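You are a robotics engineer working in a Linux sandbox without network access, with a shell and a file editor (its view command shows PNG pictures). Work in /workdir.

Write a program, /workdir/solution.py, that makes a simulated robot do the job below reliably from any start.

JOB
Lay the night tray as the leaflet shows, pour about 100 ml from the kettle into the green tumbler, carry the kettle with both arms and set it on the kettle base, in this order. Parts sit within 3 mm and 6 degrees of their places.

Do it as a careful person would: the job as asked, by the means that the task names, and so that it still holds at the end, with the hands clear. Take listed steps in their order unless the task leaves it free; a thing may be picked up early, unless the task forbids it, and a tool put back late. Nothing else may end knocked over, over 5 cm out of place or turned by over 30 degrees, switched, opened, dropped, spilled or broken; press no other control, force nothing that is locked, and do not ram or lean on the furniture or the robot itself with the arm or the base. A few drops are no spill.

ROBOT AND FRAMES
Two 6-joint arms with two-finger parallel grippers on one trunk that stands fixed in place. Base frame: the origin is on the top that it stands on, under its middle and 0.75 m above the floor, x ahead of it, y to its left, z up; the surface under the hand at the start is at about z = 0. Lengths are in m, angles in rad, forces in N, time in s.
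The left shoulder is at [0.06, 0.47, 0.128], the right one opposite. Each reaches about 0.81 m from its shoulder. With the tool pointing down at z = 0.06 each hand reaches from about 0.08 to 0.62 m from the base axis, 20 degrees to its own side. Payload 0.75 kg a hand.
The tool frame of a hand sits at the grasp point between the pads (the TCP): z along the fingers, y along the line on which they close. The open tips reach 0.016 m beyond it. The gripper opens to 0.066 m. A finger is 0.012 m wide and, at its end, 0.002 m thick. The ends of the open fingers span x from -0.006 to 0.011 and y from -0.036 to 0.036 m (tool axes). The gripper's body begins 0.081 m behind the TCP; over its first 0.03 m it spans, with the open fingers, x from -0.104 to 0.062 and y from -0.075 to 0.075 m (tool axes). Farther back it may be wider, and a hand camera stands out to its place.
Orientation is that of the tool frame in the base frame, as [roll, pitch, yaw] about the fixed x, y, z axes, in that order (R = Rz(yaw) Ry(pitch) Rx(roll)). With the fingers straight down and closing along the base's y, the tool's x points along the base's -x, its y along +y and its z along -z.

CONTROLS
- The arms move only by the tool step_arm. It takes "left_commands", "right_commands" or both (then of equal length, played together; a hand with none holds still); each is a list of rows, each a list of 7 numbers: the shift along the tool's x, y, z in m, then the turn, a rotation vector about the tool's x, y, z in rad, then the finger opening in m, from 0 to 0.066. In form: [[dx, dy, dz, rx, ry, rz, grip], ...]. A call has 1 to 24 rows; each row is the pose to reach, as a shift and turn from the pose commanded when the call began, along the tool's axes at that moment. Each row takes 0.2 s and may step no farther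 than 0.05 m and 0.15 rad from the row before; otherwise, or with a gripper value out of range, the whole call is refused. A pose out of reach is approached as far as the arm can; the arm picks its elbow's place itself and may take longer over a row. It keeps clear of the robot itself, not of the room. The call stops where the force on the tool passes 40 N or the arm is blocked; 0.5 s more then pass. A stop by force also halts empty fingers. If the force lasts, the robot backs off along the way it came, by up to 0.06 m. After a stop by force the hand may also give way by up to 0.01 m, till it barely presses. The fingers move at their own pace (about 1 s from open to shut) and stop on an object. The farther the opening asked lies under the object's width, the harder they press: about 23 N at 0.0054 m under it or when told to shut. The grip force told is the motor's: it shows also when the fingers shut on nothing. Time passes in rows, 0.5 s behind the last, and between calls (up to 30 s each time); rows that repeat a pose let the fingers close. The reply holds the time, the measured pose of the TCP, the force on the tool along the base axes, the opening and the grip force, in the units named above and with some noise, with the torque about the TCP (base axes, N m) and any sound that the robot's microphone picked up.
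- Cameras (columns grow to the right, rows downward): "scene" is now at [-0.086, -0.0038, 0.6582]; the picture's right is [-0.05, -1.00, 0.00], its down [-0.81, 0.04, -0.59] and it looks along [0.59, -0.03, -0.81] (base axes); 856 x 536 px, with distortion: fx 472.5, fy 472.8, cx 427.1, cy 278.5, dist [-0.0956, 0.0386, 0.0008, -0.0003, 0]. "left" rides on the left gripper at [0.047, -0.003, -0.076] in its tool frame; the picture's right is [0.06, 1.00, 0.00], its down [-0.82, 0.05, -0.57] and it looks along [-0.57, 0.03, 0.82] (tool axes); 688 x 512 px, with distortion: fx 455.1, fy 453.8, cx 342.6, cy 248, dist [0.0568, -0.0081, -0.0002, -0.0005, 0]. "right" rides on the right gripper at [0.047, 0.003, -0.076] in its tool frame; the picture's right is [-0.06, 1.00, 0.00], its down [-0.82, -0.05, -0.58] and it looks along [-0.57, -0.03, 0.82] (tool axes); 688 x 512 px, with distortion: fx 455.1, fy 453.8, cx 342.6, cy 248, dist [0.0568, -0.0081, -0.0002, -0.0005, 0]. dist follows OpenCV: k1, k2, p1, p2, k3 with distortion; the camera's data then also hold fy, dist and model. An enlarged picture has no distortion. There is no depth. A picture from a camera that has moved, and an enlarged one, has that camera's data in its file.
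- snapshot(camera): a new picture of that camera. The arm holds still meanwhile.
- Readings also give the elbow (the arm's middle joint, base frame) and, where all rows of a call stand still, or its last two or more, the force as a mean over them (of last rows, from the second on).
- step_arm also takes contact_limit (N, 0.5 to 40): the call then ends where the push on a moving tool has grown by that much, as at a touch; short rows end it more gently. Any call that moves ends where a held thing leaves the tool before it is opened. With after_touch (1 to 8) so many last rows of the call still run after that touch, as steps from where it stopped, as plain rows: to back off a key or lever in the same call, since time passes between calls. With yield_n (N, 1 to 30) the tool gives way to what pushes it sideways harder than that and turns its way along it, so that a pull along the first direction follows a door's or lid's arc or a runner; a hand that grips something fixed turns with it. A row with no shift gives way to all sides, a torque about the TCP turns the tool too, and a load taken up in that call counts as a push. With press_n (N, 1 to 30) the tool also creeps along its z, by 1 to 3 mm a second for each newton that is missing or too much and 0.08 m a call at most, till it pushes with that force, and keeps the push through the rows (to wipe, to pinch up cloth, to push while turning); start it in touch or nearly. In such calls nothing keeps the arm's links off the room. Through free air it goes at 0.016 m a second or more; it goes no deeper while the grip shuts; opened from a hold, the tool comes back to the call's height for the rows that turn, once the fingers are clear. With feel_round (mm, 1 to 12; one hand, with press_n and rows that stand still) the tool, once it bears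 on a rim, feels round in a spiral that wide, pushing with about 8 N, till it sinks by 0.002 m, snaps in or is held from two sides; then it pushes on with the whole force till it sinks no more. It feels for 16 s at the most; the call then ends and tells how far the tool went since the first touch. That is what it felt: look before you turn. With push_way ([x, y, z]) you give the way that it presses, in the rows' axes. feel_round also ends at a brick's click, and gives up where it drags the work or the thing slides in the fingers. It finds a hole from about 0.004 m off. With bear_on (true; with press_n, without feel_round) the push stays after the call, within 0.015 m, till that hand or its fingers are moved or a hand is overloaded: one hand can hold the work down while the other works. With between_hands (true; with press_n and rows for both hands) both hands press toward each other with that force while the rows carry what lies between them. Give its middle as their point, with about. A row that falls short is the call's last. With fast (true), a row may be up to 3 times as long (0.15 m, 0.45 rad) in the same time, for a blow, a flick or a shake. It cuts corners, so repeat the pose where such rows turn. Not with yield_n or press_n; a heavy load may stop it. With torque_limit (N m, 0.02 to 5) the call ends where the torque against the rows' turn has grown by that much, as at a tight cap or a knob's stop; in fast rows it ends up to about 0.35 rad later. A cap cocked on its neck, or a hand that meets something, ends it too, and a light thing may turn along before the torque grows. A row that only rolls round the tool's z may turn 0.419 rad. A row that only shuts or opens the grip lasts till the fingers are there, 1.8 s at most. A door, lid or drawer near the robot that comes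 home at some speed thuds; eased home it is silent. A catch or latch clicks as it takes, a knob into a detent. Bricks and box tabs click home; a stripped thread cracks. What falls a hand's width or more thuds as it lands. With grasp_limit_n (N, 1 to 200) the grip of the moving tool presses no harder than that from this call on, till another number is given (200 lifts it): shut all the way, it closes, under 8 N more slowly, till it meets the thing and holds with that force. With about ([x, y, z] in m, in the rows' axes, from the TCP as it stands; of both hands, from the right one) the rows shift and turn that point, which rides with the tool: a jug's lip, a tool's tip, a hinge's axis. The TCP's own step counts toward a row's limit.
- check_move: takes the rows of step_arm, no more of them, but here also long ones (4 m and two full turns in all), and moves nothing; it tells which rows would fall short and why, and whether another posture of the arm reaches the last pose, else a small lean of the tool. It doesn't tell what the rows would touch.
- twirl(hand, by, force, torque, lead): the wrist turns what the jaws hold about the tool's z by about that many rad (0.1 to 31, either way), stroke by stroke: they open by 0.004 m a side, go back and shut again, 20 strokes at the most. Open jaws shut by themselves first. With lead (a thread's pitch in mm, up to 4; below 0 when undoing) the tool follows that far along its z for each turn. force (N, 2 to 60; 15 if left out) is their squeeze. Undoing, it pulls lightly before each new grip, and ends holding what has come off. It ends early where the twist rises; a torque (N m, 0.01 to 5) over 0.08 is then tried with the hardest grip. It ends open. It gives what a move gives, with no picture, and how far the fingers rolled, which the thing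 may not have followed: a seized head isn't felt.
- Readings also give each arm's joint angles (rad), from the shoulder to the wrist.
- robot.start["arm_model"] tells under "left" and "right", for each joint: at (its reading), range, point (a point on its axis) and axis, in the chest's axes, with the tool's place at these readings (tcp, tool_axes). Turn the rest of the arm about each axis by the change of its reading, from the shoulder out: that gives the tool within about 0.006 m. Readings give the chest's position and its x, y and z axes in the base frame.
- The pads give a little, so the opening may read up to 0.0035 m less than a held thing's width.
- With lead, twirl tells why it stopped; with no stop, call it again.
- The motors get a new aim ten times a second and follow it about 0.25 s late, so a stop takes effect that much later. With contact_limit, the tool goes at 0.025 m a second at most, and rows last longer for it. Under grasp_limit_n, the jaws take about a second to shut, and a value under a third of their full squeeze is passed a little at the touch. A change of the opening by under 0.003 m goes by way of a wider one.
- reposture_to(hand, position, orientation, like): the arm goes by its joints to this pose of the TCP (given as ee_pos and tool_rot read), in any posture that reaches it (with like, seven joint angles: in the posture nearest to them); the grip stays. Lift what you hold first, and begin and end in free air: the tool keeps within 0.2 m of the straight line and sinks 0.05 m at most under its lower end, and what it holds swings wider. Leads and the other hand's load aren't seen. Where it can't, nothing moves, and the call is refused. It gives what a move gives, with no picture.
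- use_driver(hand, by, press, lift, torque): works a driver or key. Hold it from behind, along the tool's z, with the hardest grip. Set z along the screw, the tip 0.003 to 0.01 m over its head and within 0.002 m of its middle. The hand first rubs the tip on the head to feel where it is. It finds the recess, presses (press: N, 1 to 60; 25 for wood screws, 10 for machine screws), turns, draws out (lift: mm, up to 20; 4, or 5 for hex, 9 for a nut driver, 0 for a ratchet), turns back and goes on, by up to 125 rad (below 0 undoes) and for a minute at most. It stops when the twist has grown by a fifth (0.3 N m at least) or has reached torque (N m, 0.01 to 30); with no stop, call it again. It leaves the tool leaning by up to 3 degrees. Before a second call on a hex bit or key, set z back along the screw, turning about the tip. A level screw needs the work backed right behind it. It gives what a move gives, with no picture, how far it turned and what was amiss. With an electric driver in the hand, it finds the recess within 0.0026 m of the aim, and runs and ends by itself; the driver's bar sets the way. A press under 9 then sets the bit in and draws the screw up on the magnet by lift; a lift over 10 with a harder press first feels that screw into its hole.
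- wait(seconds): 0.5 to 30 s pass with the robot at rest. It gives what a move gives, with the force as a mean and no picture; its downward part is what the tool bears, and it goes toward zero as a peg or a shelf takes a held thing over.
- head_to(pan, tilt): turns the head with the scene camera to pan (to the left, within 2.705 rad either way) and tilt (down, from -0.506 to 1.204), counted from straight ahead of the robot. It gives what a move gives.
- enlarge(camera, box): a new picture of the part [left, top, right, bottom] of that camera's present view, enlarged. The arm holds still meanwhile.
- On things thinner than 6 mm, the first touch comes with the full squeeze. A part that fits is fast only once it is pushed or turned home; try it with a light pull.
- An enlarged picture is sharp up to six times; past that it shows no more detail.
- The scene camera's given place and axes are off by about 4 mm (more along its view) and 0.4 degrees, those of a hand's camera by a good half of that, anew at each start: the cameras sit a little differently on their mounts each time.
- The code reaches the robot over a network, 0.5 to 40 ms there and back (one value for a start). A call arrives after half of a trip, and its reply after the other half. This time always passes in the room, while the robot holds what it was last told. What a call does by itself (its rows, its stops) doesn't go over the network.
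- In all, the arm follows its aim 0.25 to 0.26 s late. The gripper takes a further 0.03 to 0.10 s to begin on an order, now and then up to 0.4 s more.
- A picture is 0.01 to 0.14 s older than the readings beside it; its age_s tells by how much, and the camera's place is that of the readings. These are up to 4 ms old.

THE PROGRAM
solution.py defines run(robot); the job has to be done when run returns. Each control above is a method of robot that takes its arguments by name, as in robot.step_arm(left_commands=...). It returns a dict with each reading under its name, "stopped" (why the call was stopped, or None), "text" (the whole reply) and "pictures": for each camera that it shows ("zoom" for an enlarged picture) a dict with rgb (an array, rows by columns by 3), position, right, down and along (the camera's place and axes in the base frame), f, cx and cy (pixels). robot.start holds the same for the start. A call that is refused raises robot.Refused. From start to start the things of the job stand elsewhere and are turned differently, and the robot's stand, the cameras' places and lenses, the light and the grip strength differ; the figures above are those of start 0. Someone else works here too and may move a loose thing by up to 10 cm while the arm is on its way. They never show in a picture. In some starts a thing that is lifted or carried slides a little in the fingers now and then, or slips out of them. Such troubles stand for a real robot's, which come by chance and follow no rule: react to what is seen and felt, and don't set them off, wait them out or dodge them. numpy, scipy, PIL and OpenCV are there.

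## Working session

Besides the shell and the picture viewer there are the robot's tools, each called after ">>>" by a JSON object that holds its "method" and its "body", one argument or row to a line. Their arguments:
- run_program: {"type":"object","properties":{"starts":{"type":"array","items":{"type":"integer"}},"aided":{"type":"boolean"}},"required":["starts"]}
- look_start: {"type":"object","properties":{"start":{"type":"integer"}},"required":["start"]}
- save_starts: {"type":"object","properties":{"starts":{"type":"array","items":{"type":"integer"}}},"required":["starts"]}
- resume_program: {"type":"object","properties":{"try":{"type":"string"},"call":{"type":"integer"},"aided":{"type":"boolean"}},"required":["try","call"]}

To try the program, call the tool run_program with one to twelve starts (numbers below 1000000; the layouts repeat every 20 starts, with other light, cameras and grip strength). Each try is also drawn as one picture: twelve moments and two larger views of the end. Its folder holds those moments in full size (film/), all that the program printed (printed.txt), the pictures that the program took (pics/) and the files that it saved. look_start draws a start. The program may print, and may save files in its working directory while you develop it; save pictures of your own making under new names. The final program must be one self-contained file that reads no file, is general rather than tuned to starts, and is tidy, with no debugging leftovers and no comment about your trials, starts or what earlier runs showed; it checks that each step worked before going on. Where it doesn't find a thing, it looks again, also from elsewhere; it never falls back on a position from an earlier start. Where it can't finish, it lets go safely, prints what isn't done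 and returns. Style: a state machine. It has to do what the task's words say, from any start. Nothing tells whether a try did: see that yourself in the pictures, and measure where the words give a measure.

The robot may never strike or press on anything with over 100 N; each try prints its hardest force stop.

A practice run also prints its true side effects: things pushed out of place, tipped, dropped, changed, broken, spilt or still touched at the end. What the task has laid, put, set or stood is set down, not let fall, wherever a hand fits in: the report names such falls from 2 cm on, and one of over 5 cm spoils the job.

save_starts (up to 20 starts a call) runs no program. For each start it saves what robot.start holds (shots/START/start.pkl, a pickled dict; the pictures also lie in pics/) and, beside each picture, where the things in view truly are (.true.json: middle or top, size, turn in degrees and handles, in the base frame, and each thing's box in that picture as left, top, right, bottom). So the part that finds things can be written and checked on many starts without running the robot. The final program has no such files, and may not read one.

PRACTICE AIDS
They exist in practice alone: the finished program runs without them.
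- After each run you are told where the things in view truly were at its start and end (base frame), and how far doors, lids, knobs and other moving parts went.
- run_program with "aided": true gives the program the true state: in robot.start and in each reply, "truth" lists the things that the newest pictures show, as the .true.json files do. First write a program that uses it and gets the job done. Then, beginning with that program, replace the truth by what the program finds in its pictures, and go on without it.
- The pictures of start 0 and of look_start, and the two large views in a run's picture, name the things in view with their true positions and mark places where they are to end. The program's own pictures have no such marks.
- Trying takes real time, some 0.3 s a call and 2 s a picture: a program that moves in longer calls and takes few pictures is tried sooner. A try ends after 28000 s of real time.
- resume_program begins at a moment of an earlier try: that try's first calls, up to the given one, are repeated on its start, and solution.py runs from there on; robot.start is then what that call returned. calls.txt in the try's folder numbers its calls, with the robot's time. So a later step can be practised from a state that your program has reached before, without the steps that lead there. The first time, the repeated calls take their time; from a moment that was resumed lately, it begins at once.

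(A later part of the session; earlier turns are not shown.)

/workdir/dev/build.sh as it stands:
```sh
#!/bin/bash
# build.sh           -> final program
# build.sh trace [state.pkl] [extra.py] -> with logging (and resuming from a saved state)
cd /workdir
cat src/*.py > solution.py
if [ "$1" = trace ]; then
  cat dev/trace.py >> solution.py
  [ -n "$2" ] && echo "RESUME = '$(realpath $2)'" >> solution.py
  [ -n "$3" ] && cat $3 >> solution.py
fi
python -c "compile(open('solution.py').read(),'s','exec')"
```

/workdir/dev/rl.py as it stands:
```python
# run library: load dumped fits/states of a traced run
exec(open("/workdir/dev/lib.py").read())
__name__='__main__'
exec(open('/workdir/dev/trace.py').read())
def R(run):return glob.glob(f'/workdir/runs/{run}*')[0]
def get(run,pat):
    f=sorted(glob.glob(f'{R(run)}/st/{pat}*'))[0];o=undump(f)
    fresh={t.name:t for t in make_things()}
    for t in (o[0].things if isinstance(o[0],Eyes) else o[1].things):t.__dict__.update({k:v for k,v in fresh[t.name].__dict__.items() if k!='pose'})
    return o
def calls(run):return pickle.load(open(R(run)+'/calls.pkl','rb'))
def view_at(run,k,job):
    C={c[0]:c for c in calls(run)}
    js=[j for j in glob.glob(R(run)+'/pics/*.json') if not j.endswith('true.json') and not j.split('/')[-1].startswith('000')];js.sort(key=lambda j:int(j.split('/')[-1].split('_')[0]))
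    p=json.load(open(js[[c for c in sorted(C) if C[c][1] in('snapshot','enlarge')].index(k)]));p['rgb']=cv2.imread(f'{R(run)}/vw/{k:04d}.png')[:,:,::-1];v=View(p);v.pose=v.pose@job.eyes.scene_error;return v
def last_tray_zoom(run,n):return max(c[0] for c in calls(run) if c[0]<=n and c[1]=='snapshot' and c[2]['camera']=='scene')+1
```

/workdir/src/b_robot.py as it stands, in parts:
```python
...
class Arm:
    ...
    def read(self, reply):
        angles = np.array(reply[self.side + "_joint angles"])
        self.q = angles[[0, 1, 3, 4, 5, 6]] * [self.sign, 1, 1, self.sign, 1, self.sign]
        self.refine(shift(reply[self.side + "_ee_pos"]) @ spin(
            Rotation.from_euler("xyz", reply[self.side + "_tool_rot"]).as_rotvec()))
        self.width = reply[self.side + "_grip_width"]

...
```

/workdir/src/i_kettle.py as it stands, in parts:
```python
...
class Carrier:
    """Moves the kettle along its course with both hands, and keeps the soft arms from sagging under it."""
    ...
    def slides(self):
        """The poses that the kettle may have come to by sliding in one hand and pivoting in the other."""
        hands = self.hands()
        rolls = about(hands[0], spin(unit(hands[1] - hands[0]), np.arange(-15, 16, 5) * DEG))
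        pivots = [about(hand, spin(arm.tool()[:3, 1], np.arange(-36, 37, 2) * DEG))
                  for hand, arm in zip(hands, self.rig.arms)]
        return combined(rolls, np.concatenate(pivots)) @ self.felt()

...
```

```bash
cd /workdir; grep -v "match kettle" runs/020_start77/trace.txt | cut -c1-200 | head -50; cat > dev/k13.py <<'E'
# kettle offset from its first place at each let_go, by truth (lid centre)
exec(open('/workdir/dev/rl.py').read())
for run in sys.argv[1:]:
    C=calls(run); first=None; out=[]
    ends=[int(f.split('/')[-1][1:5]) for f in sorted(glob.glob(R(run)+'/st/s*_let_go.pkl'))]
    tr=[(c[0],{o['name']:o for o in c[3]['truth']}) for c in C if 'truth' in c[3]]
    tr=[(n,d) for n,d in tr if 'kettle lid' in d and 'kettle' in d and 'kettle base' in d]
    for e in [0]+ends:
        n,d=next(((n,d) for n,d in tr if n>e+5),(None,None))
        if d: out.append(f"{n}: {(np.array(d['kettle lid']['centre'])-d['kettle base']['centre'])[:2]*1e3} z{d['kettle']['centre'][2]} y{d['kettle']['yaw']}")
    print(run,*out)
E
python dev/k13.py 016_start6{0,2,3,4,7,8} 016_start7{4,6,9}
```

```text
 326 BRING_KETTLE tumbler clock0 real0 cpu1
 328    carry 4.4 felt4.1 t528.8 miss [-0.  0.  4.  0. -0.  4.] off [ 1.  4.  5.  2. -1.  7.] w [36.7, 32.5] F [ 8.  0. -5.  4.  0. -6.] [([0.471, 0.249, 0.128], -96.0, 4)]
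 329    TROUBLE the kettle has slid in the hands
 329 RECOVER tumbler clock531 real16 cpu1
 329 STEADY_KETTLE tumbler clock531 real16 cpu1
 337    carry 9.0 felt11.5 t537.0 miss [-3. -4.  1. -2.  1. -1.] off [-1.  2.  6.  1. -0.  6.] w [41.1, 31.7] F [ -7.  13.  -9.  -0. -13.  -0.] [([0.455, 0.239, 0.146], -91.0, 11)]
 344    carry 9.0 felt9.3 t542.9 miss [-1. -1. -0. -1.  0. -1.] off [-2.  1.  5.  0.  0.  6.] w [41.1, 31.7] F [ 8.  3. -0.  0. -7. -2.] [([0.459, 0.24, 0.147], -94.0, 10)]
 344 RETURN_KETTLE tumbler clock543 real75 cpu7
 345    carry 9.0 felt8.8 t543.6 miss [-0. -0.  0. -1. -0.  0.] off [-2.  1.  5. -0. -0.  6.] w [41.1, 31.5] F [ 8.  4. -2.  1. -6. -1.] [([0.458, 0.24, 0.147], -94.0, 9)]
 349    carry 4.5 felt4.6 t546.3 miss [ 0. -0. -1. -0.  0. -2.] off [-2.  1.  4. -1.  0.  5.] w [41.1, 31.2] F [ -6.  12.  -9.  -2. -14.  -1.] [([0.471, 0.251, 0.135], -92.0, 4)]
 350    carry 0.0 felt0.4 t548.0 miss [ 0. -1. -1. -1.  0. -2.] off [-2. -0.  4. -1.  0.  4.] w [41.1, 31.2] F [ -7.  13.  -9.  -1. -14.  -0.] [([0.481, 0.258, 0.134], -92.0, 1)]
 350 SET_DOWN tumbler clock548 real96 cpu8
 351    carry -3.0 felt0.7 t549.0 miss [-0.  1.  0. -1.  1.  0.] off [-2.  1.  4. -2.  1.  4.] w [41.1, 31.2] F [ 1.  7. -2.  1. -6. -1.] [([0.481, 0.257, 0.125], -93.0, 0)]
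 355    carry -3.0 felt1.0 t551.8 miss [1. 1. 4. 1. 1. 4.] off [-1.  1.  6. -1.  1.  7.] w [41.1, 30.9] F [  7.   3.  -6.  -1. -13.  -0.] [([0.483, 0.259, 0.123], -96.0, 1)]
 359    carry -3.0 felt1.1 t553.1 miss [ 1. -1.  1.  1. -1.  1.] off [-1.  1.  7. -1.  1.  7.] w [41.1, 30.9] F [  5.   6.  -3.   1. -10.  -8.] [([0.484, 0.26, 0.126], -96.0, 1)]
 363    carry -6.0 felt0.7 t554.6 miss [ 0.  0. -2. -0.  1. -2.] off [-1.  1.  6. -1.  1.  6.] w [41.1, 30.9] F [-1.  9. -3.  1. -8. -2.] [([0.485, 0.258, 0.122], -96.0, 1)]
 364    carry -8.5 felt0.7 t555.3 miss [ 0.  0. -1. -0.  0. -1.] off [-1.  1.  6. -1.  1.  6.] w [41.1, 30.9] F [ 2.  8. -0.  1. -7. -2.] [([0.485, 0.258, 0.114], -96.0, 1)]
 365    carry -10.5 felt0.8 t556.1 miss [ 0. -0.  0.  0.  0.  0.] off [-1.  1.  6. -1.  1.  6.] w [41.1, 30.9] F [  0.   5.   2.  -2. -10.  -0.] [([0.485, 0.259, 0.108], -96.0, 0)]
 366    carry -12.0 felt1.0 t556.8 miss [-1. -0. -3. -0.  1. -3.] off [-1.  1.  6. -1.  1.  6.] w [41.1, 30.9] F [ 4. -0. 12. -0. -6. -1.] [([0.485, 0.258, 0.108], -96.0, 1)]
 367    carry -12.5 felt0.9 t557.6 miss [-0. -0. -4. -0.  1. -5.] off [-1.  1.  6. -1.  1.  6.] w [41.1, 30.9] F [ 1. -0. 12. -2. -4.  2.] [([0.485, 0.258, 0.108], -96.0, 1)]
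 370 LET_GO tumbler clock558 real146 cpu10
 372    grip (0.066,) ['66.0 0.1N', '65.8 0.0N']
 374 LOOK tumbler clock565 real158 cpu10
 379    match_seated card holder q0.75 w0.00 seen81 [-0.3 -0.3 -0.1]mm [ 0.2 -0.  -0.3]deg
 379    match_seated tin q0.62 w0.00 seen213 [ 0.1 -0.6 -0.2]mm [-1.1 -0.1 -0.2]deg
 379    match_seated card q0.61 w0.00 seen434 [ 0.1 -0.3 -0. ]mm [-2.4  0.2 -0.2]deg
 379    match_seated honey jar q0.69 w0.00 seen337 [ 0.4 -0.4 -0.4]mm [ 0.3  0.2 -0. ]deg
 379    match_seated tumbler q0.77 w0.00 seen436 [ 0.7  0.2 -0.1]mm [ 0.1 -0.   0. ]deg
 379    not confirmed: kettle q0.59
 380    not confirmed: kettle q0.49
 381    measure kettle q0.47 w0.29 seen1156 (array([481.8, 261.3, 116.7]), 'lean0')
 382    measure kettle q0.50 w0.31 seen1149 (array([480.3, 261.1, 115.2]), 'lean0')
 383    measure kettle q0.24 w0.13 seen983 (array([ 63.4, 403.9, 114. ]), 'lean0')
 384    measure kettle q0.22 w0.13 seen983 (array([  57.4, -395.5,  113.5]), 'lean0')
 384 CHOOSE tumbler clock580 real207 cpu14
 385 Traceback (most recent call last):
  File "solution.py", line 2475, in run
    job.run()
    ~~~~~~~^^
  File "solution.py", line 1748, in run
    self.state = getattr(self, self.state.name.lower())()
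                 ~~~~~~~~~~~~~~~~~~~~~~~~~~~~~~~~~~~~~~^^
  File "solution.py", line 2463, in wrapped
    try: return f(s)
                ~^^^
  File "solution.py", line 1886, in choose
    return State.DONE if self.kettle_is_home() and self.is_poured() else State.REACH_KETTLE
                         ~~~~~~~~~~~~~~~~~~~^^
  File "solution.py", line 2066, in kettle_is_home
    return found.quality > GOOD_FIT and norm(origin(found.pose) - self.kettle_at_first) < 0.0045
016_start60 6: [1. 1.] z0.108 y-93.0 416: [1. 2.] z0.108 y-93.0
016_start62 6: [1. 1.] z0.108 y-93.0 436: [1. 1.] z0.108 y-94.0
016_start63 6: [1. 1.] z0.108 y-93.0 399: [0. 1.] z0.108 y-93.0
016_start64 6: [1. 1.] z0.108 y-93.0 427: [-1.  1.] z0.108 y-92.0
016_start67 6: [1. 1.] z0.108 y-93.0 440: [-4. -3.] z0.108 y-91.0 496: [-2.  0.] z0.108 y-91.0
016_start68 6: [1. 1.] z0.108 y-93.0 781: [-7. -7.] z0.108 y-88.0 823: [-5.  1.] z0.108 y-89.0
016_start74 6: [1. 1.] z0.108 y-93.0 421: [0. 1.] z0.108 y-92.0 477: [0. 0.] z0.108 y-92.0
016_start76 6: [0. 1.] z0.108 y-93.0 456: [-1.  2.] z0.108 y-93.0 520: [4. 0.] z0.108 y-93.0 572: [ 1. -1.] z0.108 y-93.0 638: [1. 1.] z0.108 y-92.0 686: [1. 0.] z0.108 y-92.0 750: [-1. -2.] z0.108 y-92.0
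016_start79 6: [1. 1.] z0.108 y-93.0 478: [-2.  1.] z0.108 y-92.0
```

```bash
cd /workdir
dev/build.sh trace
```

```text
(no output)
```

>>> {"method": "run_program", "body": {
  "starts": [77,71,81,88,93,95,98,85,86,89,90,92],
  "aided": true
}}

```text
start 77: the program ran to its end; ended at 645 s after 472 calls; force stops 0; side effects: none; picture: runs/021_start77/film.png
truly, at the start (base frame, m): bamboo night tray middle [0.26, 0.16, 0.008], turned -90.0 degrees; green tumbler middle [0.131, 0.12, 0.055], turned -68.0 degrees; camomile tin middle [0.101, 0.015, 0.031], turned 152.0 degrees; mini honey jar middle [0.379, -0.059, 0.02], turned 89.0 degrees; card holder middle [0.387, -0.258, 0.015], turned -90.0 degrees; good night card middle [0.305, -0.22, 0.038], turned -90.0 degrees; kettle middle [0.482, 0.258, 0.108], turned -93.0 degrees; kettle base middle [0.483, 0.285, 0.012], turned -93.0 degrees; kettle lid middle [0.484, 0.286, 0.192], turned to -0.0 degrees (shut 0.0, open 80.0); kettle switch middle [0.478, 0.184, 0.197], turned to 0.0 degrees (shut 0.0, open 14.0); mug middle [0.26, -0.445, 0.043], turned -125.0 degrees; lid middle [0.535, -0.62, 0.21], turned -80.0 degrees; mug middle [0.3, -0.585, 0.043], turned -140.0 degrees; sugar pot middle [0.425, -0.545, 0.021], turned -90.0 degrees; still water bottle middle [0.535, -0.62, 0.107], turned -80.0 degrees; night tray leaflet middle [0.512, -0.275, 0.133], turned -90.0 degrees
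truly, at the end (base frame, m): bamboo night tray middle [0.26, 0.16, 0.008], turned -90.0 degrees; green tumbler middle [0.259, 0.234, 0.06], turned -53.0 degrees; camomile tin middle [0.284, 0.151, 0.036], turned -180.0 degrees; mini honey jar middle [0.286, 0.075, 0.028], turned -173.0 degrees; card holder middle [0.225, 0.11, 0.02], turned 90.0 degrees; good night card middle [0.225, 0.109, 0.049], turned -90.0 degrees; kettle middle [0.481, 0.259, 0.108], turned -96.0 degrees; kettle base middle [0.484, 0.286, 0.012], turned -93.0 degrees; mug middle [0.26, -0.445, 0.043], turned -125.0 degrees; kettle lid middle [0.484, 0.286, 0.192], turned to -0.0 degrees (shut 0.0, open 80.0); kettle switch middle [0.473, 0.185, 0.197], turned to 0.0 degrees (shut 0.0, open 14.0); glass middle [0.405, 0.444, 0.05], turned -70.0 degrees; mug middle [0.3, -0.585, 0.043], turned -140.0 degrees; night tray leaflet middle [0.512, -0.275, 0.133], turned -90.0 degrees; spray trigger middle [0.522, 0.589, 0.167], turned to -0.0 degrees (shut 0.0, open 20.0); teaspoon middle [0.2, -0.645, 0.007], turned 94.0 degrees
truly, parts that move: kettle lid turns from 0 (shut) to 80 (open) degrees: -0 at the start, -0 to -0 on the way, -0 at the end; kettle switch turns from 0 (shut) to 14 (open) degrees: 0 at the start, 0 to 0 on the way, 0 at the end; spray trigger turns from 0 (shut) to 20 (open) degrees: -0 at the start, -0 to -0 on the way, -0 at the end; middle desk drawer slides from 0 (shut) to 350 (open) mm: 0 at the start, 0 to 0 on the way, 0 at the end; left desk drawer slides from 0 (shut) to 350 (open) mm: 0 at the start, 0 to 0 on the way, 0 at the end; kettle socket switch turns from 0 (shut) to 14 (open) degrees: 14 at the start, 14 to 14 on the way, 14 at the end
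103 ml are in the tumbler

start 71: the program ran to its end; ended at 749 s after 545 calls; force stops 0; side effects: none; picture: runs/021_start71/film.png
truly, at the start (base frame, m): bamboo night tray middle [0.22, 0.145, 0.008], turned -5.0 degrees; green tumbler middle [0.436, -0.135, 0.027], turned -78.0 degrees; camomile tin middle [0.267, -0.124, 0.039], turned -123.0 degrees; mini honey jar middle [0.153, -0.194, 0.023], turned 107.0 degrees; card holder middle [0.172, -0.123, 0.02], turned 174.0 degrees; good night card middle [0.305, -0.32, 0.038], turned -90.0 degrees; kettle middle [0.482, 0.158, 0.108], turned -93.0 degrees; kettle base middle [0.483, 0.185, 0.012], turned -93.0 degrees; kettle switch middle [0.478, 0.084, 0.197], turned to 0.0 degrees (shut 0.0, open 14.0); kettle lid middle [0.484, 0.186, 0.192], turned to -0.0 degrees (shut 0.0, open 80.0); mug middle [0.26, -0.545, 0.043], turned -125.0 degrees; night tray leaflet middle [0.512, -0.375, 0.133], turned -90.0 degrees; mug middle [0.3, -0.685, 0.043], turned -140.0 degrees; lid middle [0.535, -0.72, 0.21], turned -80.0 degrees; sugar pot middle [0.425, -0.645, 0.021], turned -90.0 degrees; night board middle [0.265, -0.235, 0.011], turned -90.0 degrees
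truly, at the end (base frame, m): bamboo night tray middle [0.22, 0.145, 0.008], turned -5.0 degrees; green tumbler middle [0.147, 0.151, 0.06], turned 136.0 degrees; camomile tin middle [0.231, 0.167, 0.036], turned 175.0 degrees; mini honey jar middle [0.308, 0.164, 0.028], turned 175.0 degrees; card holder middle [0.267, 0.106, 0.02], turned 175.0 degrees; good night card middle [0.266, 0.104, 0.049], turned -5.0 degrees; kettle middle [0.484, 0.161, 0.108], turned -92.0 degrees; kettle base middle [0.484, 0.186, 0.012], turned -93.0 degrees; spray trigger middle [0.463, 0.478, 0.167], turned to -0.0 degrees (shut 0.0, open 20.0); coiled cord middle [0.423, 0.641, 0.264]; mug middle [0.26, -0.545, 0.043], turned -125.0 degrees; glass middle [0.405, 0.344, 0.05], turned -70.0 degrees; kettle lid middle [0.484, 0.188, 0.192], turned to -0.0 degrees (shut 0.0, open 80.0); night board middle [0.265, -0.235, 0.011], turned -90.0 degrees; spray bottle middle [0.44, 0.474, 0.103], turned -170.0 degrees; night tray leaflet middle [0.512, -0.375, 0.133], turned -90.0 degrees
truly, parts that move: kettle switch turns from 0 (shut) to 14 (open) degrees: 0 at the start, 0 to 0 on the way, 0 at the end; kettle lid turns from 0 (shut) to 80 (open) degrees: -0 at the start, -0 to -0 on the way, -0 at the end; spray trigger turns from 0 (shut) to 20 (open) degrees: -0 at the start, -0 to -0 on the way, -0 at the end; hair dryer switch slides from 0 (shut) to 12 (open) mm: -0 at the start, -0 to -0 on the way, -0 at the end; kettle socket switch turns from 0 (shut) to 14 (open) degrees: 14 at the start, 14 to 14 on the way, 14 at the end
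95 ml are in the tumbler

start 81: the program ran to its end; ended at 666 s after 499 calls; force stops 0; side effects: none; picture: runs/021_start81/film.png
truly, at the start (base frame, m): bamboo night tray middle [0.223, 0.114, 0.008], turned -87.0 degrees; green tumbler middle [0.105, -0.055, 0.027], turned 80.0 degrees; camomile tin middle [0.273, -0.153, 0.039], turned 100.0 degrees; mini honey jar middle [0.366, -0.284, 0.023], turned -135.0 degrees; card holder middle [0.225, -0.27, 0.023], turned -90.0 degrees; good night card middle [0.305, -0.27, 0.038], turned -90.0 degrees; kettle middle [0.482, 0.208, 0.108], turned -93.0 degrees; kettle base middle [0.483, 0.235, 0.012], turned -93.0 degrees; kettle switch middle [0.478, 0.134, 0.197], turned to 0.0 degrees (shut 0.0, open 14.0); kettle lid middle [0.484, 0.236, 0.192], turned to -0.0 degrees (shut 0.0, open 80.0); mug middle [0.26, -0.495, 0.043], turned -125.0 degrees; lid middle [0.535, -0.67, 0.21], turned -80.0 degrees; mug middle [0.3, -0.635, 0.043], turned -140.0 degrees; night tray leaflet middle [0.512, -0.325, 0.133], turned -90.0 degrees; sugar pot middle [0.425, -0.595, 0.021], turned -90.0 degrees; glass middle [0.405, 0.394, 0.05], turned -70.0 degrees
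truly, at the end (base frame, m): bamboo night tray middle [0.222, 0.115, 0.008], turned -87.0 degrees; green tumbler middle [0.22, 0.191, 0.06], turned -72.0 degrees; camomile tin middle [0.246, 0.108, 0.036], turned 3.0 degrees; mini honey jar middle [0.252, 0.032, 0.028], turned -10.0 degrees; card holder middle [0.189, 0.064, 0.02], turned -87.0 degrees; good night card middle [0.19, 0.062, 0.049], turned -87.0 degrees; kettle middle [0.48, 0.208, 0.108], turned -93.0 degrees; kettle base middle [0.484, 0.236, 0.012], turned -93.0 degrees; mug middle [0.26, -0.495, 0.043], turned -125.0 degrees; kettle lid middle [0.482, 0.235, 0.192], turned to -0.0 degrees (shut 0.0, open 80.0); spray trigger middle [0.478, 0.524, 0.167], turned to -0.0 degrees (shut 0.0, open 20.0); glass middle [0.405, 0.394, 0.05], turned -70.0 degrees; kettle switch middle [0.476, 0.134, 0.197], turned to 0.0 degrees (shut 0.0, open 14.0); night board middle [0.265, -0.185, 0.011], turned -90.0 degrees; night tray leaflet middle [0.512, -0.325, 0.133], turned -90.0 degrees; spray bottle middle [0.456, 0.52, 0.103], turned -169.0 degrees
truly, parts that move: kettle switch turns from 0 (shut) to 14 (open) degrees: 0 at the start, 0 to 0 on the way, 0 at the end; kettle lid turns from 0 (shut) to 80 (open) degrees: -0 at the start, -0 to -0 on the way, -0 at the end; spray trigger turns from 0 (shut) to 20 (open) degrees: -0 at the start, -0 to -0 on the way, -0 at the end; left desk drawer slides from 0 (shut) to 350 (open) mm: 0 at the start, 0 to 0 on the way, 0 at the end; middle desk drawer slides from 0 (shut) to 350 (open) mm: 0 at the start, 0 to 0 on the way, 0 at the end; kettle socket switch turns from 0 (shut) to 14 (open) degrees: 14 at the start, 14 to 14 on the way, 14 at the end
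109 ml are in the tumbler

start 88: the program ran to its end; ended at 712 s after 541 calls; force stops 0; side effects: none; picture: runs/021_start88/film.png
truly, at the start (base frame, m): bamboo night tray middle [0.27, 0.121, 0.008], turned -94.0 degrees; green tumbler middle [0.434, -0.079, 0.028], turned -86.0 degrees; camomile tin middle [0.37, -0.185, 0.031], turned 92.0 degrees; mini honey jar middle [0.24, -0.129, 0.031], turned -85.0 degrees; card holder middle [0.362, -0.389, 0.015], turned 20.0 degrees; good night card middle [0.305, -0.27, 0.038], turned -90.0 degrees; kettle middle [0.482, 0.208, 0.108], turned -93.0 degrees; kettle base middle [0.483, 0.235, 0.012], turned -93.0 degrees; kettle switch middle [0.478, 0.134, 0.197], turned to 0.0 degrees (shut 0.0, open 14.0); mug middle [0.26, -0.495, 0.043], turned -125.0 degrees; kettle lid middle [0.484, 0.236, 0.192], turned to -0.0 degrees (shut 0.0, open 80.0); lid middle [0.535, -0.67, 0.21], turned -80.0 degrees; mug middle [0.3, -0.635, 0.043], turned -140.0 degrees; night tray leaflet middle [0.512, -0.325, 0.133], turned -90.0 degrees; sugar pot middle [0.425, -0.595, 0.021], turned -90.0 degrees; still water bottle middle [0.535, -0.67, 0.107], turned -80.0 degrees
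truly, at the end (base frame, m): bamboo night tray middle [0.27, 0.121, 0.008], turned -94.0 degrees; green tumbler middle [0.274, 0.196, 0.06], turned -80.0 degrees; camomile tin middle [0.294, 0.111, 0.036], turned 86.0 degrees; mini honey jar middle [0.291, 0.034, 0.028], turned 149.0 degrees; card holder middle [0.232, 0.074, 0.02], turned 86.0 degrees; good night card middle [0.232, 0.074, 0.049], turned -94.0 degrees; kettle middle [0.485, 0.21, 0.108], turned -90.0 degrees; kettle base middle [0.484, 0.236, 0.012], turned -93.0 degrees; mug middle [0.26, -0.495, 0.043], turned -125.0 degrees; kettle lid middle [0.486, 0.237, 0.192], turned to -0.0 degrees (shut 0.0, open 80.0); glass middle [0.405, 0.394, 0.05], turned -70.0 degrees; spray trigger middle [0.501, 0.531, 0.167], turned to -0.0 degrees (shut 0.0, open 20.0); kettle switch middle [0.485, 0.135, 0.197], turned to 0.0 degrees (shut 0.0, open 14.0); night board middle [0.265, -0.185, 0.011], turned -90.0 degrees; night tray leaflet middle [0.512, -0.325, 0.133], turned -90.0 degrees; mug middle [0.3, -0.635, 0.043], turned -140.0 degrees
truly, parts that move: kettle switch turns from 0 (shut) to 14 (open) degrees: 0 at the start, 0 to 0 on the way, 0 at the end; kettle lid turns from 0 (shut) to 80 (open) degrees: -0 at the start, -0 to -0 on the way, -0 at the end; spray trigger turns from 0 (shut) to 20 (open) degrees: -0 at the start, -0 to -0 on the way, -0 at the end; kettle socket switch turns from 0 (shut) to 14 (open) degrees: 14 at the start, 14 to 14 on the way, 14 at the end
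103 ml are in the tumbler

start 93: the program ran to its end; ended at 678 s after 503 calls; force stops 0; side effects: none; picture: runs/021_start93/film.png
truly, at the start (base frame, m): bamboo night tray middle [0.269, 0.076, 0.008], turned -87.0 degrees; green tumbler middle [0.091, -0.106, 0.027], turned -101.0 degrees; camomile tin middle [0.126, 0.0, 0.031], turned 162.0 degrees; mini honey jar middle [0.372, -0.22, 0.023], turned -102.0 degrees; card holder middle [0.36, -0.095, 0.02], turned -3.0 degrees; good night card middle [0.305, -0.32, 0.038], turned -90.0 degrees; kettle middle [0.482, 0.158, 0.108], turned -93.0 degrees; kettle base middle [0.483, 0.185, 0.012], turned -93.0 degrees; kettle lid middle [0.484, 0.186, 0.192], turned to -0.0 degrees (shut 0.0, open 80.0); kettle switch middle [0.478, 0.084, 0.197], turned to 0.0 degrees (shut 0.0, open 14.0); mug middle [0.26, -0.545, 0.043], turned -125.0 degrees; night tray leaflet middle [0.512, -0.375, 0.133], turned -90.0 degrees; mug middle [0.3, -0.685, 0.043], turned -140.0 degrees; lid middle [0.535, -0.72, 0.21], turned -80.0 degrees; sugar pot middle [0.425, -0.645, 0.021], turned -90.0 degrees; glass middle [0.405, 0.344, 0.05], turned -70.0 degrees
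truly, at the end (base frame, m): bamboo night tray middle [0.269, 0.077, 0.008], turned -86.0 degrees; green tumbler middle [0.266, 0.152, 0.06], turned 85.0 degrees; camomile tin middle [0.294, 0.071, 0.036], turned -176.0 degrees; mini honey jar middle [0.3, -0.007, 0.028], turned -132.0 degrees; card holder middle [0.237, 0.025, 0.02], turned 94.0 degrees; good night card middle [0.237, 0.025, 0.049], turned -86.0 degrees; kettle middle [0.481, 0.159, 0.108], turned -93.0 degrees; kettle base middle [0.484, 0.186, 0.012], turned -93.0 degrees; mug middle [0.26, -0.545, 0.043], turned -125.0 degrees; coiled cord middle [0.423, 0.641, 0.264]; spray trigger middle [0.504, 0.485, 0.167], turned to -0.0 degrees (shut 0.0, open 20.0); glass middle [0.405, 0.344, 0.05], turned -70.0 degrees; kettle lid middle [0.483, 0.186, 0.192], turned to -0.0 degrees (shut 0.0, open 80.0); night board middle [0.265, -0.235, 0.011], turned -90.0 degrees; night tray leaflet middle [0.512, -0.375, 0.133], turned -90.0 degrees; spray bottle middle [0.482, 0.48, 0.103], turned -166.0 degrees
truly, parts that move: kettle lid turns from 0 (shut) to 80 (open) degrees: -0 at the start, -0 to -0 on the way, -0 at the end; kettle switch turns from 0 (shut) to 14 (open) degrees: 0 at the start, 0 to 0 on the way, 0 at the end; spray trigger turns from 0 (shut) to 20 (open) degrees: -0 at the start, -0 to -0 on the way, -0 at the end; kettle socket switch turns from 0 (shut) to 14 (open) degrees: 14 at the start, 14 to 14 on the way, 14 at the end
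99 ml are in the tumbler

start 95: the program ran to its end; ended at 541 s after 408 calls; force stops 0; side effects: none; picture: runs/021_start95/film.png
truly, at the start (base frame, m): bamboo night tray middle [0.249, 0.075, 0.008], turned -85.0 degrees; green tumbler middle [0.275, -0.113, 0.063], turned -105.0 degrees; camomile tin middle [0.366, -0.239, 0.035], turned -166.0 degrees; mini honey jar middle [0.161, -0.096, 0.023], turned -110.0 degrees; card holder middle [0.082, -0.202, 0.015], turned -90.0 degrees; good night card middle [0.305, -0.32, 0.038], turned -90.0 degrees; kettle middle [0.482, 0.158, 0.108], turned -93.0 degrees; kettle base middle [0.483, 0.185, 0.012], turned -93.0 degrees; spray trigger middle [0.434, 0.486, 0.167], turned to -0.0 degrees (shut 0.0, open 20.0); coiled cord middle [0.423, 0.641, 0.264]; hair dryer middle [0.46, 0.624, 0.418], turned -89.0 degrees; spray bottle middle [0.413, 0.478, 0.103], turned -161.0 degrees; mug middle [0.26, -0.545, 0.043], turned -125.0 degrees; night tray leaflet middle [0.512, -0.375, 0.133], turned -90.0 degrees; glass middle [0.405, 0.344, 0.05], turned -70.0 degrees; mug middle [0.3, -0.685, 0.043], turned -140.0 degrees
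truly, at the end (base frame, m): bamboo night tray middle [0.248, 0.074, 0.008], turned -85.0 degrees; green tumbler middle [0.242, 0.149, 0.06], turned -100.0 degrees; camomile tin middle [0.274, 0.069, 0.036], turned -175.0 degrees; mini honey jar middle [0.281, -0.007, 0.028], turned -120.0 degrees; card holder middle [0.218, 0.022, 0.02], turned -85.0 degrees; good night card middle [0.219, 0.023, 0.049], turned -85.0 degrees; kettle middle [0.484, 0.159, 0.108], turned -92.0 degrees; kettle base middle [0.484, 0.186, 0.012], turned -93.0 degrees; spray trigger middle [0.434, 0.486, 0.167], turned to -0.0 degrees (shut 0.0, open 20.0); coiled cord middle [0.423, 0.641, 0.264]; mug middle [0.26, -0.545, 0.043], turned -125.0 degrees; spray bottle middle [0.413, 0.478, 0.103], turned -161.0 degrees; glass middle [0.405, 0.344, 0.05], turned -70.0 degrees; night board middle [0.265, -0.235, 0.011], turned -90.0 degrees; kettle lid middle [0.485, 0.186, 0.192], turned to -0.0 degrees (shut 0.0, open 80.0); hair dryer middle [0.46, 0.624, 0.418], turned -89.0 degrees
truly, parts that move: spray trigger turns from 0 (shut) to 20 (open) degrees: -0 at the start, -0 to -0 on the way, -0 at the end; kettle lid turns from 0 (shut) to 80 (open) degrees: -0 at the start, -0 to -0 on the way, -0 at the end; kettle switch turns from 0 (shut) to 14 (open) degrees: 0 at the start, 0 to 0 on the way, 0 at the end; middle desk drawer slides from 0 (shut) to 350 (open) mm: 0 at the start, 0 to 0 on the way, 0 at the end; left desk drawer slides from 0 (shut) to 350 (open) mm: 0 at the start, 0 to 0 on the way, 0 at the end; kettle socket switch turns from 0 (shut) to 14 (open) degrees: 14 at the start, 14 to 14 on the way, 14 at the end
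105 ml are in the tumbler

start 98: the program ran to its end; ended at 546 s after 423 calls; force stops 0; side effects: none; picture: runs/021_start98/film.png
truly, at the start (base frame, m): bamboo night tray middle [0.228, 0.171, 0.008], turned -77.0 degrees; green tumbler middle [0.268, -0.103, 0.063], turned 112.0 degrees; camomile tin middle [0.37, -0.029, 0.035], turned -135.0 degrees; mini honey jar middle [0.109, -0.032, 0.023], turned 33.0 degrees; card holder middle [0.201, -0.062, 0.023], turned -86.0 degrees; good night card middle [0.305, -0.22, 0.038], turned -90.0 degrees; kettle middle [0.482, 0.258, 0.108], turned -93.0 degrees; kettle base middle [0.483, 0.285, 0.012], turned -93.0 degrees; kettle switch middle [0.478, 0.184, 0.197], turned to 0.0 degrees (shut 0.0, open 14.0); kettle lid middle [0.484, 0.286, 0.192], turned to -0.0 degrees (shut 0.0, open 80.0); mug middle [0.26, -0.445, 0.043], turned -125.0 degrees; lid middle [0.535, -0.62, 0.21], turned -80.0 degrees; mug middle [0.3, -0.585, 0.043], turned -140.0 degrees; sugar pot middle [0.425, -0.545, 0.021], turned -90.0 degrees; still water bottle middle [0.535, -0.62, 0.107], turned -80.0 degrees; teaspoon middle [0.2, -0.645, 0.007], turned 94.0 degrees
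truly, at the end (base frame, m): bamboo night tray middle [0.229, 0.171, 0.008], turned -77.0 degrees; green tumbler middle [0.212, 0.243, 0.06], turned 88.0 degrees; camomile tin middle [0.255, 0.168, 0.036], turned -77.0 degrees; mini honey jar middle [0.274, 0.093, 0.028], turned 31.0 degrees; card holder middle [0.206, 0.115, 0.02], turned 103.0 degrees; good night card middle [0.206, 0.114, 0.049], turned -77.0 degrees; kettle middle [0.481, 0.257, 0.108], turned -95.0 degrees; kettle base middle [0.484, 0.286, 0.012], turned -93.0 degrees; mug middle [0.26, -0.445, 0.043], turned -125.0 degrees; kettle lid middle [0.483, 0.284, 0.192], turned to -0.0 degrees (shut 0.0, open 80.0); kettle switch middle [0.474, 0.183, 0.197], turned to 0.0 degrees (shut 0.0, open 14.0); glass middle [0.405, 0.444, 0.05], turned -70.0 degrees; mug middle [0.3, -0.585, 0.043], turned -140.0 degrees; night tray leaflet middle [0.512, -0.275, 0.133], turned -90.0 degrees; night board middle [0.265, -0.135, 0.011], turned -90.0 degrees; teaspoon middle [0.2, -0.645, 0.007], turned 94.0 degrees
truly, parts that move: kettle switch turns from 0 (shut) to 14 (open) degrees: 0 at the start, 0 to 0 on the way, 0 at the end; kettle lid turns from 0 (shut) to 80 (open) degrees: -0 at the start, -0 to -0 on the way, -0 at the end; spray trigger turns from 0 (shut) to 20 (open) degrees: -0 at the start, -0 to -0 on the way, -0 at the end; kettle socket switch turns from 0 (shut) to 14 (open) degrees: 14 at the start, 14 to 14 on the way, 14 at the end
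73 ml are in the tumbler
97 ml are in the tumbler

start 85: the program ran to its end; ended at 594 s after 438 calls; force stops 0; side effects: none; picture: runs/021_start85/film.png
truly, at the start (base frame, m): bamboo night tray middle [0.199, 0.016, 0.008], turned -97.0 degrees; green tumbler middle [0.031, -0.108, 0.055], turned -106.0 degrees; camomile tin middle [0.323, -0.443, 0.031], turned 77.0 degrees; mini honey jar middle [0.371, -0.111, 0.023], turned -129.0 degrees; card holder middle [0.284, -0.161, 0.023], turned 57.0 degrees; good night card middle [0.255, -0.37, 0.038], turned -90.0 degrees; kettle middle [0.432, 0.108, 0.108], turned -93.0 degrees; kettle base middle [0.434, 0.135, 0.012], turned -93.0 degrees; coiled cord middle [0.373, 0.591, 0.264]; hair dryer middle [0.41, 0.574, 0.418], turned -89.0 degrees; spray trigger middle [0.39, 0.418, 0.167], turned to -0.0 degrees (shut 0.0, open 20.0); kettle switch middle [0.428, 0.034, 0.197], turned to 0.0 degrees (shut 0.0, open 14.0); spray bottle middle [0.369, 0.408, 0.103], turned -154.0 degrees; red cloth middle [0.366, 0.514, 0.011], its own corners [[0.321, 0.45, 0.006], [0.303, 0.457, 0.007], [0.434, 0.487, 0.009], [0.447, 0.496, 0.006]], 44% lying open; kettle lid middle [0.434, 0.136, 0.192], turned to -0.0 degrees (shut 0.0, open 80.0); tray middle [0.401, 0.485, 0.01], turned -81.0 degrees
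truly, at the end (base frame, m): bamboo night tray middle [0.198, 0.016, 0.008], turned -97.0 degrees; green tumbler middle [0.209, 0.092, 0.06], turned -178.0 degrees; camomile tin middle [0.222, 0.005, 0.036], turned 172.0 degrees; mini honey jar middle [0.213, -0.072, 0.028], turned 136.0 degrees; card holder middle [0.157, -0.028, 0.02], turned 83.0 degrees; good night card middle [0.157, -0.029, 0.049], turned -97.0 degrees; kettle middle [0.432, 0.111, 0.108], turned -93.0 degrees; kettle base middle [0.434, 0.136, 0.012], turned -93.0 degrees; spray trigger middle [0.39, 0.418, 0.167], turned to -0.0 degrees (shut 0.0, open 20.0); coiled cord middle [0.373, 0.591, 0.264]; spray bottle middle [0.369, 0.408, 0.103], turned -154.0 degrees; night board middle [0.214, -0.286, 0.011], turned -91.0 degrees; glass middle [0.355, 0.294, 0.05], turned -70.0 degrees; night tray leaflet middle [0.462, -0.425, 0.133], turned -90.0 degrees; kettle lid middle [0.433, 0.138, 0.192], turned to -0.0 degrees (shut 0.0, open 80.0); mug middle [0.21, -0.595, 0.043], turned -125.0 degrees
truly, parts that move: spray trigger turns from 0 (shut) to 20 (open) degrees: -0 at the start, -0 to -0 on the way, -0 at the end; kettle switch turns from 0 (shut) to 14 (open) degrees: 0 at the start, 0 to 0 on the way, 0 at the end; kettle lid turns from 0 (shut) to 80 (open) degrees: -0 at the start, -0 to -0 on the way, -0 at the end; kettle socket switch turns from 0 (shut) to 14 (open) degrees: 14 at the start, 14 to 14 on the way, 14 at the end
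95 ml are in the tumbler

start 86: the program ran to its end; ended at 566 s after 444 calls; force stops 0; side effects: none; picture: runs/021_start86/film.png
truly, at the start (base frame, m): bamboo night tray middle [0.264, 0.123, 0.008], turned -89.0 degrees; green tumbler middle [0.092, 0.093, 0.055], turned -42.0 degrees; camomile tin middle [0.201, -0.128, 0.039], turned 162.0 degrees; mini honey jar middle [0.242, -0.058, 0.031], turned -66.0 degrees; card holder middle [0.444, -0.052, 0.015], turned -43.0 degrees; good night card middle [0.305, -0.27, 0.038], turned -90.0 degrees; kettle middle [0.482, 0.208, 0.108], turned -93.0 degrees; kettle base middle [0.483, 0.235, 0.012], turned -93.0 degrees; kettle lid middle [0.484, 0.236, 0.192], turned to -0.0 degrees (shut 0.0, open 80.0); kettle switch middle [0.478, 0.134, 0.197], turned to 0.0 degrees (shut 0.0, open 14.0); mug middle [0.26, -0.495, 0.043], turned -125.0 degrees; mug middle [0.3, -0.635, 0.043], turned -140.0 degrees; night tray leaflet middle [0.512, -0.325, 0.133], turned -90.0 degrees; sugar pot middle [0.425, -0.595, 0.021], turned -90.0 degrees; glass middle [0.405, 0.394, 0.05], turned -70.0 degrees; spray trigger middle [0.497, 0.525, 0.167], turned to -0.0 degrees (shut 0.0, open 20.0)
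truly, at the end (base frame, m): bamboo night tray middle [0.264, 0.122, 0.008], turned -89.0 degrees; green tumbler middle [0.262, 0.197, 0.06], turned -25.0 degrees; camomile tin middle [0.289, 0.115, 0.036], turned -89.0 degrees; mini honey jar middle [0.291, 0.038, 0.028], turned -6.0 degrees; card holder middle [0.23, 0.072, 0.02], turned 91.0 degrees; good night card middle [0.23, 0.071, 0.049], turned -89.0 degrees; kettle middle [0.481, 0.209, 0.108], turned -93.0 degrees; kettle base middle [0.484, 0.236, 0.012], turned -93.0 degrees; mug middle [0.26, -0.495, 0.043], turned -125.0 degrees; kettle lid middle [0.482, 0.236, 0.192], turned to -0.0 degrees (shut 0.0, open 80.0); glass middle [0.405, 0.394, 0.05], turned -70.0 degrees; spray trigger middle [0.497, 0.525, 0.167], turned to -0.0 degrees (shut 0.0, open 20.0); kettle switch middle [0.477, 0.134, 0.197], turned to 0.0 degrees (shut 0.0, open 14.0); night tray leaflet middle [0.512, -0.325, 0.133], turned -90.0 degrees; coiled cord middle [0.423, 0.691, 0.264]; night board middle [0.264, -0.186, 0.011], turned -91.0 degrees
truly, parts that move: kettle lid turns from 0 (shut) to 80 (open) degrees: -0 at the start, -0 to -0 on the way, -0 at the end; kettle switch turns from 0 (shut) to 14 (open) degrees: 0 at the start, 0 to 0 on the way, 0 at the end; spray trigger turns from 0 (shut) to 20 (open) degrees: -0 at the start, -0 to -0 on the way, -0 at the end; left desk drawer slides from 0 (shut) to 350 (open) mm: 0 at the start, 0 to 0 on the way, 0 at the end; middle desk drawer slides from 0 (shut) to 350 (open) mm: 0 at the start, 0 to 0 on the way, 0 at the end; kettle socket switch turns from 0 (shut) to 14 (open) degrees: 14 at the start, 14 to 14 on the way, 14 at the end
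101 ml are in the tumbler

start 89: the program ran to its end; ended at 558 s after 426 calls; force stops 0; side effects: none; picture: runs/021_start89/film.png
truly, at the start (base frame, m): bamboo night tray middle [0.26, 0.16, 0.008], turned -90.0 degrees; green tumbler middle [0.304, -0.026, 0.063], turned -169.0 degrees; camomile tin middle [0.464, 0.047, 0.031], turned 31.0 degrees; mini honey jar middle [0.157, 0.08, 0.023], turned 143.0 degrees; card holder middle [0.225, -0.22, 0.023], turned -90.0 degrees; good night card middle [0.305, -0.22, 0.038], turned -90.0 degrees; kettle middle [0.482, 0.258, 0.108], turned -93.0 degrees; kettle base middle [0.483, 0.285, 0.012], turned -93.0 degrees; kettle switch middle [0.478, 0.184, 0.197], turned to 0.0 degrees (shut 0.0, open 14.0); kettle lid middle [0.484, 0.286, 0.192], turned to -0.0 degrees (shut 0.0, open 80.0); mug middle [0.26, -0.445, 0.043], turned -125.0 degrees; lid middle [0.535, -0.62, 0.21], turned -80.0 degrees; mug middle [0.3, -0.585, 0.043], turned -140.0 degrees; sugar pot middle [0.425, -0.545, 0.021], turned -90.0 degrees; lid middle [0.53, -0.73, 0.21], turned -110.0 degrees; still water bottle middle [0.535, -0.62, 0.107], turned -80.0 degrees
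truly, at the end (base frame, m): bamboo night tray middle [0.26, 0.16, 0.008], turned -90.0 degrees; green tumbler middle [0.26, 0.234, 0.06], turned 175.0 degrees; camomile tin middle [0.285, 0.152, 0.036], turned 90.0 degrees; mini honey jar middle [0.287, 0.074, 0.028], turned 98.0 degrees; card holder middle [0.225, 0.111, 0.02], turned 90.0 degrees; good night card middle [0.226, 0.108, 0.049], turned -90.0 degrees; kettle middle [0.483, 0.258, 0.108], turned -93.0 degrees; kettle base middle [0.484, 0.286, 0.012], turned -93.0 degrees; mug middle [0.26, -0.445, 0.043], turned -125.0 degrees; kettle lid middle [0.485, 0.286, 0.192], turned to -0.0 degrees (shut 0.0, open 80.0); glass middle [0.405, 0.444, 0.05], turned -70.0 degrees; spray trigger middle [0.452, 0.596, 0.167], turned to -0.0 degrees (shut 0.0, open 20.0); kettle switch middle [0.48, 0.184, 0.197], turned to 0.0 degrees (shut 0.0, open 14.0); mug middle [0.3, -0.585, 0.043], turned -140.0 degrees; night tray leaflet middle [0.512, -0.275, 0.133], turned -90.0 degrees; spray bottle middle [0.43, 0.589, 0.103], turned -162.0 degrees
truly, parts that move: kettle switch turns from 0 (shut) to 14 (open) degrees: 0 at the start, 0 to 0 on the way, 0 at the end; kettle lid turns from 0 (shut) to 80 (open) degrees: -0 at the start, -0 to -0 on the way, -0 at the end; spray trigger turns from 0 (shut) to 20 (open) degrees: -0 at the start, -0 to -0 on the way, -0 at the end; middle desk drawer slides from 0 (shut) to 350 (open) mm: 0 at the start, 0 to 0 on the way, 0 at the end; left desk drawer slides from 0 (shut) to 350 (open) mm: 0 at the start, 0 to 0 on the way, 0 at the end; kettle socket switch turns from 0 (shut) to 14 (open) degrees: 14 at the start, 14 to 14 on the way, 14 at the end
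99 ml are in the tumbler

start 90: the program ran to its end; ended at 627 s after 473 calls; force stops 0; side effects: none; picture: runs/021_start90/film.png
truly, at the start (base frame, m): bamboo night tray middle [0.17, 0.076, 0.008], turned -109.0 degrees; green tumbler middle [0.051, -0.202, 0.055], turned -20.0 degrees; camomile tin middle [0.322, -0.188, 0.031], turned -82.0 degrees; mini honey jar middle [0.358, -0.112, 0.023], turned -104.0 degrees; card holder middle [0.319, -0.292, 0.018], turned -54.0 degrees; good night card middle [0.255, -0.32, 0.038], turned -90.0 degrees; kettle middle [0.432, 0.158, 0.108], turned -93.0 degrees; kettle base middle [0.433, 0.185, 0.012], turned -93.0 degrees; kettle switch middle [0.428, 0.084, 0.197], turned to 0.0 degrees (shut 0.0, open 14.0); kettle lid middle [0.434, 0.186, 0.192], turned to -0.0 degrees (shut 0.0, open 80.0); night tray leaflet middle [0.462, -0.377, 0.133], turned -90.0 degrees; mug middle [0.21, -0.545, 0.043], turned -125.0 degrees; lid middle [0.485, -0.72, 0.21], turned -80.0 degrees; mug middle [0.25, -0.685, 0.043], turned -140.0 degrees; sugar pot middle [0.375, -0.645, 0.021], turned -90.0 degrees; still water bottle middle [0.485, -0.72, 0.107], turned -80.0 degrees
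truly, at the end (base frame, m): bamboo night tray middle [0.17, 0.075, 0.008], turned -109.0 degrees; green tumbler middle [0.196, 0.146, 0.06], turned -88.0 degrees; camomile tin middle [0.19, 0.061, 0.036], turned -19.0 degrees; mini honey jar middle [0.168, -0.012, 0.028], turned -94.0 degrees; card holder middle [0.122, 0.04, 0.02], turned -109.0 degrees; good night card middle [0.124, 0.039, 0.049], turned -109.0 degrees; kettle middle [0.433, 0.16, 0.108], turned -93.0 degrees; kettle base middle [0.434, 0.186, 0.012], turned -93.0 degrees; spray trigger middle [0.414, 0.488, 0.167], turned to -0.0 degrees (shut 0.0, open 20.0); coiled cord middle [0.373, 0.641, 0.264]; kettle lid middle [0.435, 0.187, 0.192], turned to -0.0 degrees (shut 0.0, open 80.0); glass middle [0.355, 0.344, 0.05], turned -70.0 degrees; mug middle [0.21, -0.545, 0.043], turned -125.0 degrees; spray bottle middle [0.393, 0.479, 0.103], turned -158.0 degrees; night tray leaflet middle [0.462, -0.377, 0.133], turned -90.0 degrees; hair dryer middle [0.41, 0.624, 0.418], turned -89.0 degrees
truly, parts that move: kettle switch turns from 0 (shut) to 14 (open) degrees: 0 at the start, 0 to 0 on the way, 0 at the end; kettle lid turns from 0 (shut) to 80 (open) degrees: -0 at the start, -0 to -0 on the way, -0 at the end; spray trigger turns from 0 (shut) to 20 (open) degrees: -0 at the start, -0 to -0 on the way, -0 at the end; kettle socket switch turns from 0 (shut) to 14 (open) degrees: 14 at the start, 14 to 14 on the way, 14 at the end
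95 ml are in the tumbler

start 92: the program ran to its end; ended at 569 s after 441 calls; force stops 0; side effects: none; picture: runs/021_start92/film.png
truly, at the start (base frame, m): bamboo night tray middle [0.26, 0.06, 0.008], turned -90.0 degrees; green tumbler middle [0.152, -0.045, 0.055], turned -1.0 degrees; camomile tin middle [0.464, -0.023, 0.031], turned 113.0 degrees; mini honey jar middle [0.365, -0.163, 0.023], turned 147.0 degrees; card holder middle [0.089, -0.166, 0.015], turned 41.0 degrees; good night card middle [0.305, -0.32, 0.038], turned -90.0 degrees; kettle middle [0.482, 0.158, 0.108], turned -93.0 degrees; kettle base middle [0.483, 0.185, 0.012], turned -93.0 degrees; kettle switch middle [0.478, 0.084, 0.197], turned to 0.0 degrees (shut 0.0, open 14.0); kettle lid middle [0.484, 0.186, 0.192], turned to -0.0 degrees (shut 0.0, open 80.0); mug middle [0.26, -0.545, 0.043], turned -125.0 degrees; night tray leaflet middle [0.512, -0.375, 0.133], turned -90.0 degrees; mug middle [0.3, -0.685, 0.043], turned -140.0 degrees; lid middle [0.535, -0.72, 0.21], turned -80.0 degrees; sugar pot middle [0.425, -0.645, 0.021], turned -90.0 degrees; night board middle [0.265, -0.235, 0.011], turned -90.0 degrees
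truly, at the end (base frame, m): bamboo night tray middle [0.259, 0.059, 0.008], turned -90.0 degrees; green tumbler middle [0.259, 0.134, 0.06], turned 46.0 degrees; camomile tin middle [0.283, 0.051, 0.036], turned 90.0 degrees; mini honey jar middle [0.286, -0.025, 0.028], turned -92.0 degrees; card holder middle [0.225, 0.01, 0.02], turned -90.0 degrees; good night card middle [0.225, 0.009, 0.049], turned -90.0 degrees; kettle middle [0.486, 0.157, 0.108], turned -93.0 degrees; kettle base middle [0.484, 0.186, 0.012], turned -93.0 degrees; mug middle [0.26, -0.545, 0.043], turned -125.0 degrees; coiled cord middle [0.423, 0.641, 0.264]; glass middle [0.405, 0.344, 0.05], turned -70.0 degrees; night board middle [0.265, -0.235, 0.011], turned -90.0 degrees; kettle lid middle [0.487, 0.184, 0.192], turned to -0.0 degrees (shut 0.0, open 80.0); spray trigger middle [0.526, 0.489, 0.167], turned to -0.0 degrees (shut 0.0, open 20.0); night tray leaflet middle [0.512, -0.375, 0.133], turned -90.0 degrees; spray bottle middle [0.504, 0.482, 0.103], turned -161.0 degrees
truly, parts that move: kettle switch turns from 0 (shut) to 14 (open) degrees: 0 at the start, 0 to 0 on the way, 0 at the end; kettle lid turns from 0 (shut) to 80 (open) degrees: -0 at the start, -0 to -0 on the way, -0 at the end; spray trigger turns from 0 (shut) to 20 (open) degrees: -0 at the start, -0 to -0 on the way, -0 at the end; wall socket switch turns from 0 (shut) to 14 (open) degrees: 0 at the start, 0 to 0 on the way, 0 at the end; kettle socket switch turns from 0 (shut) to 14 (open) degrees: 14 at the start, 14 to 14 on the way, 14 at the end
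103 ml are in the tumbler
return_kettle: the kettle has slid in the hands
```

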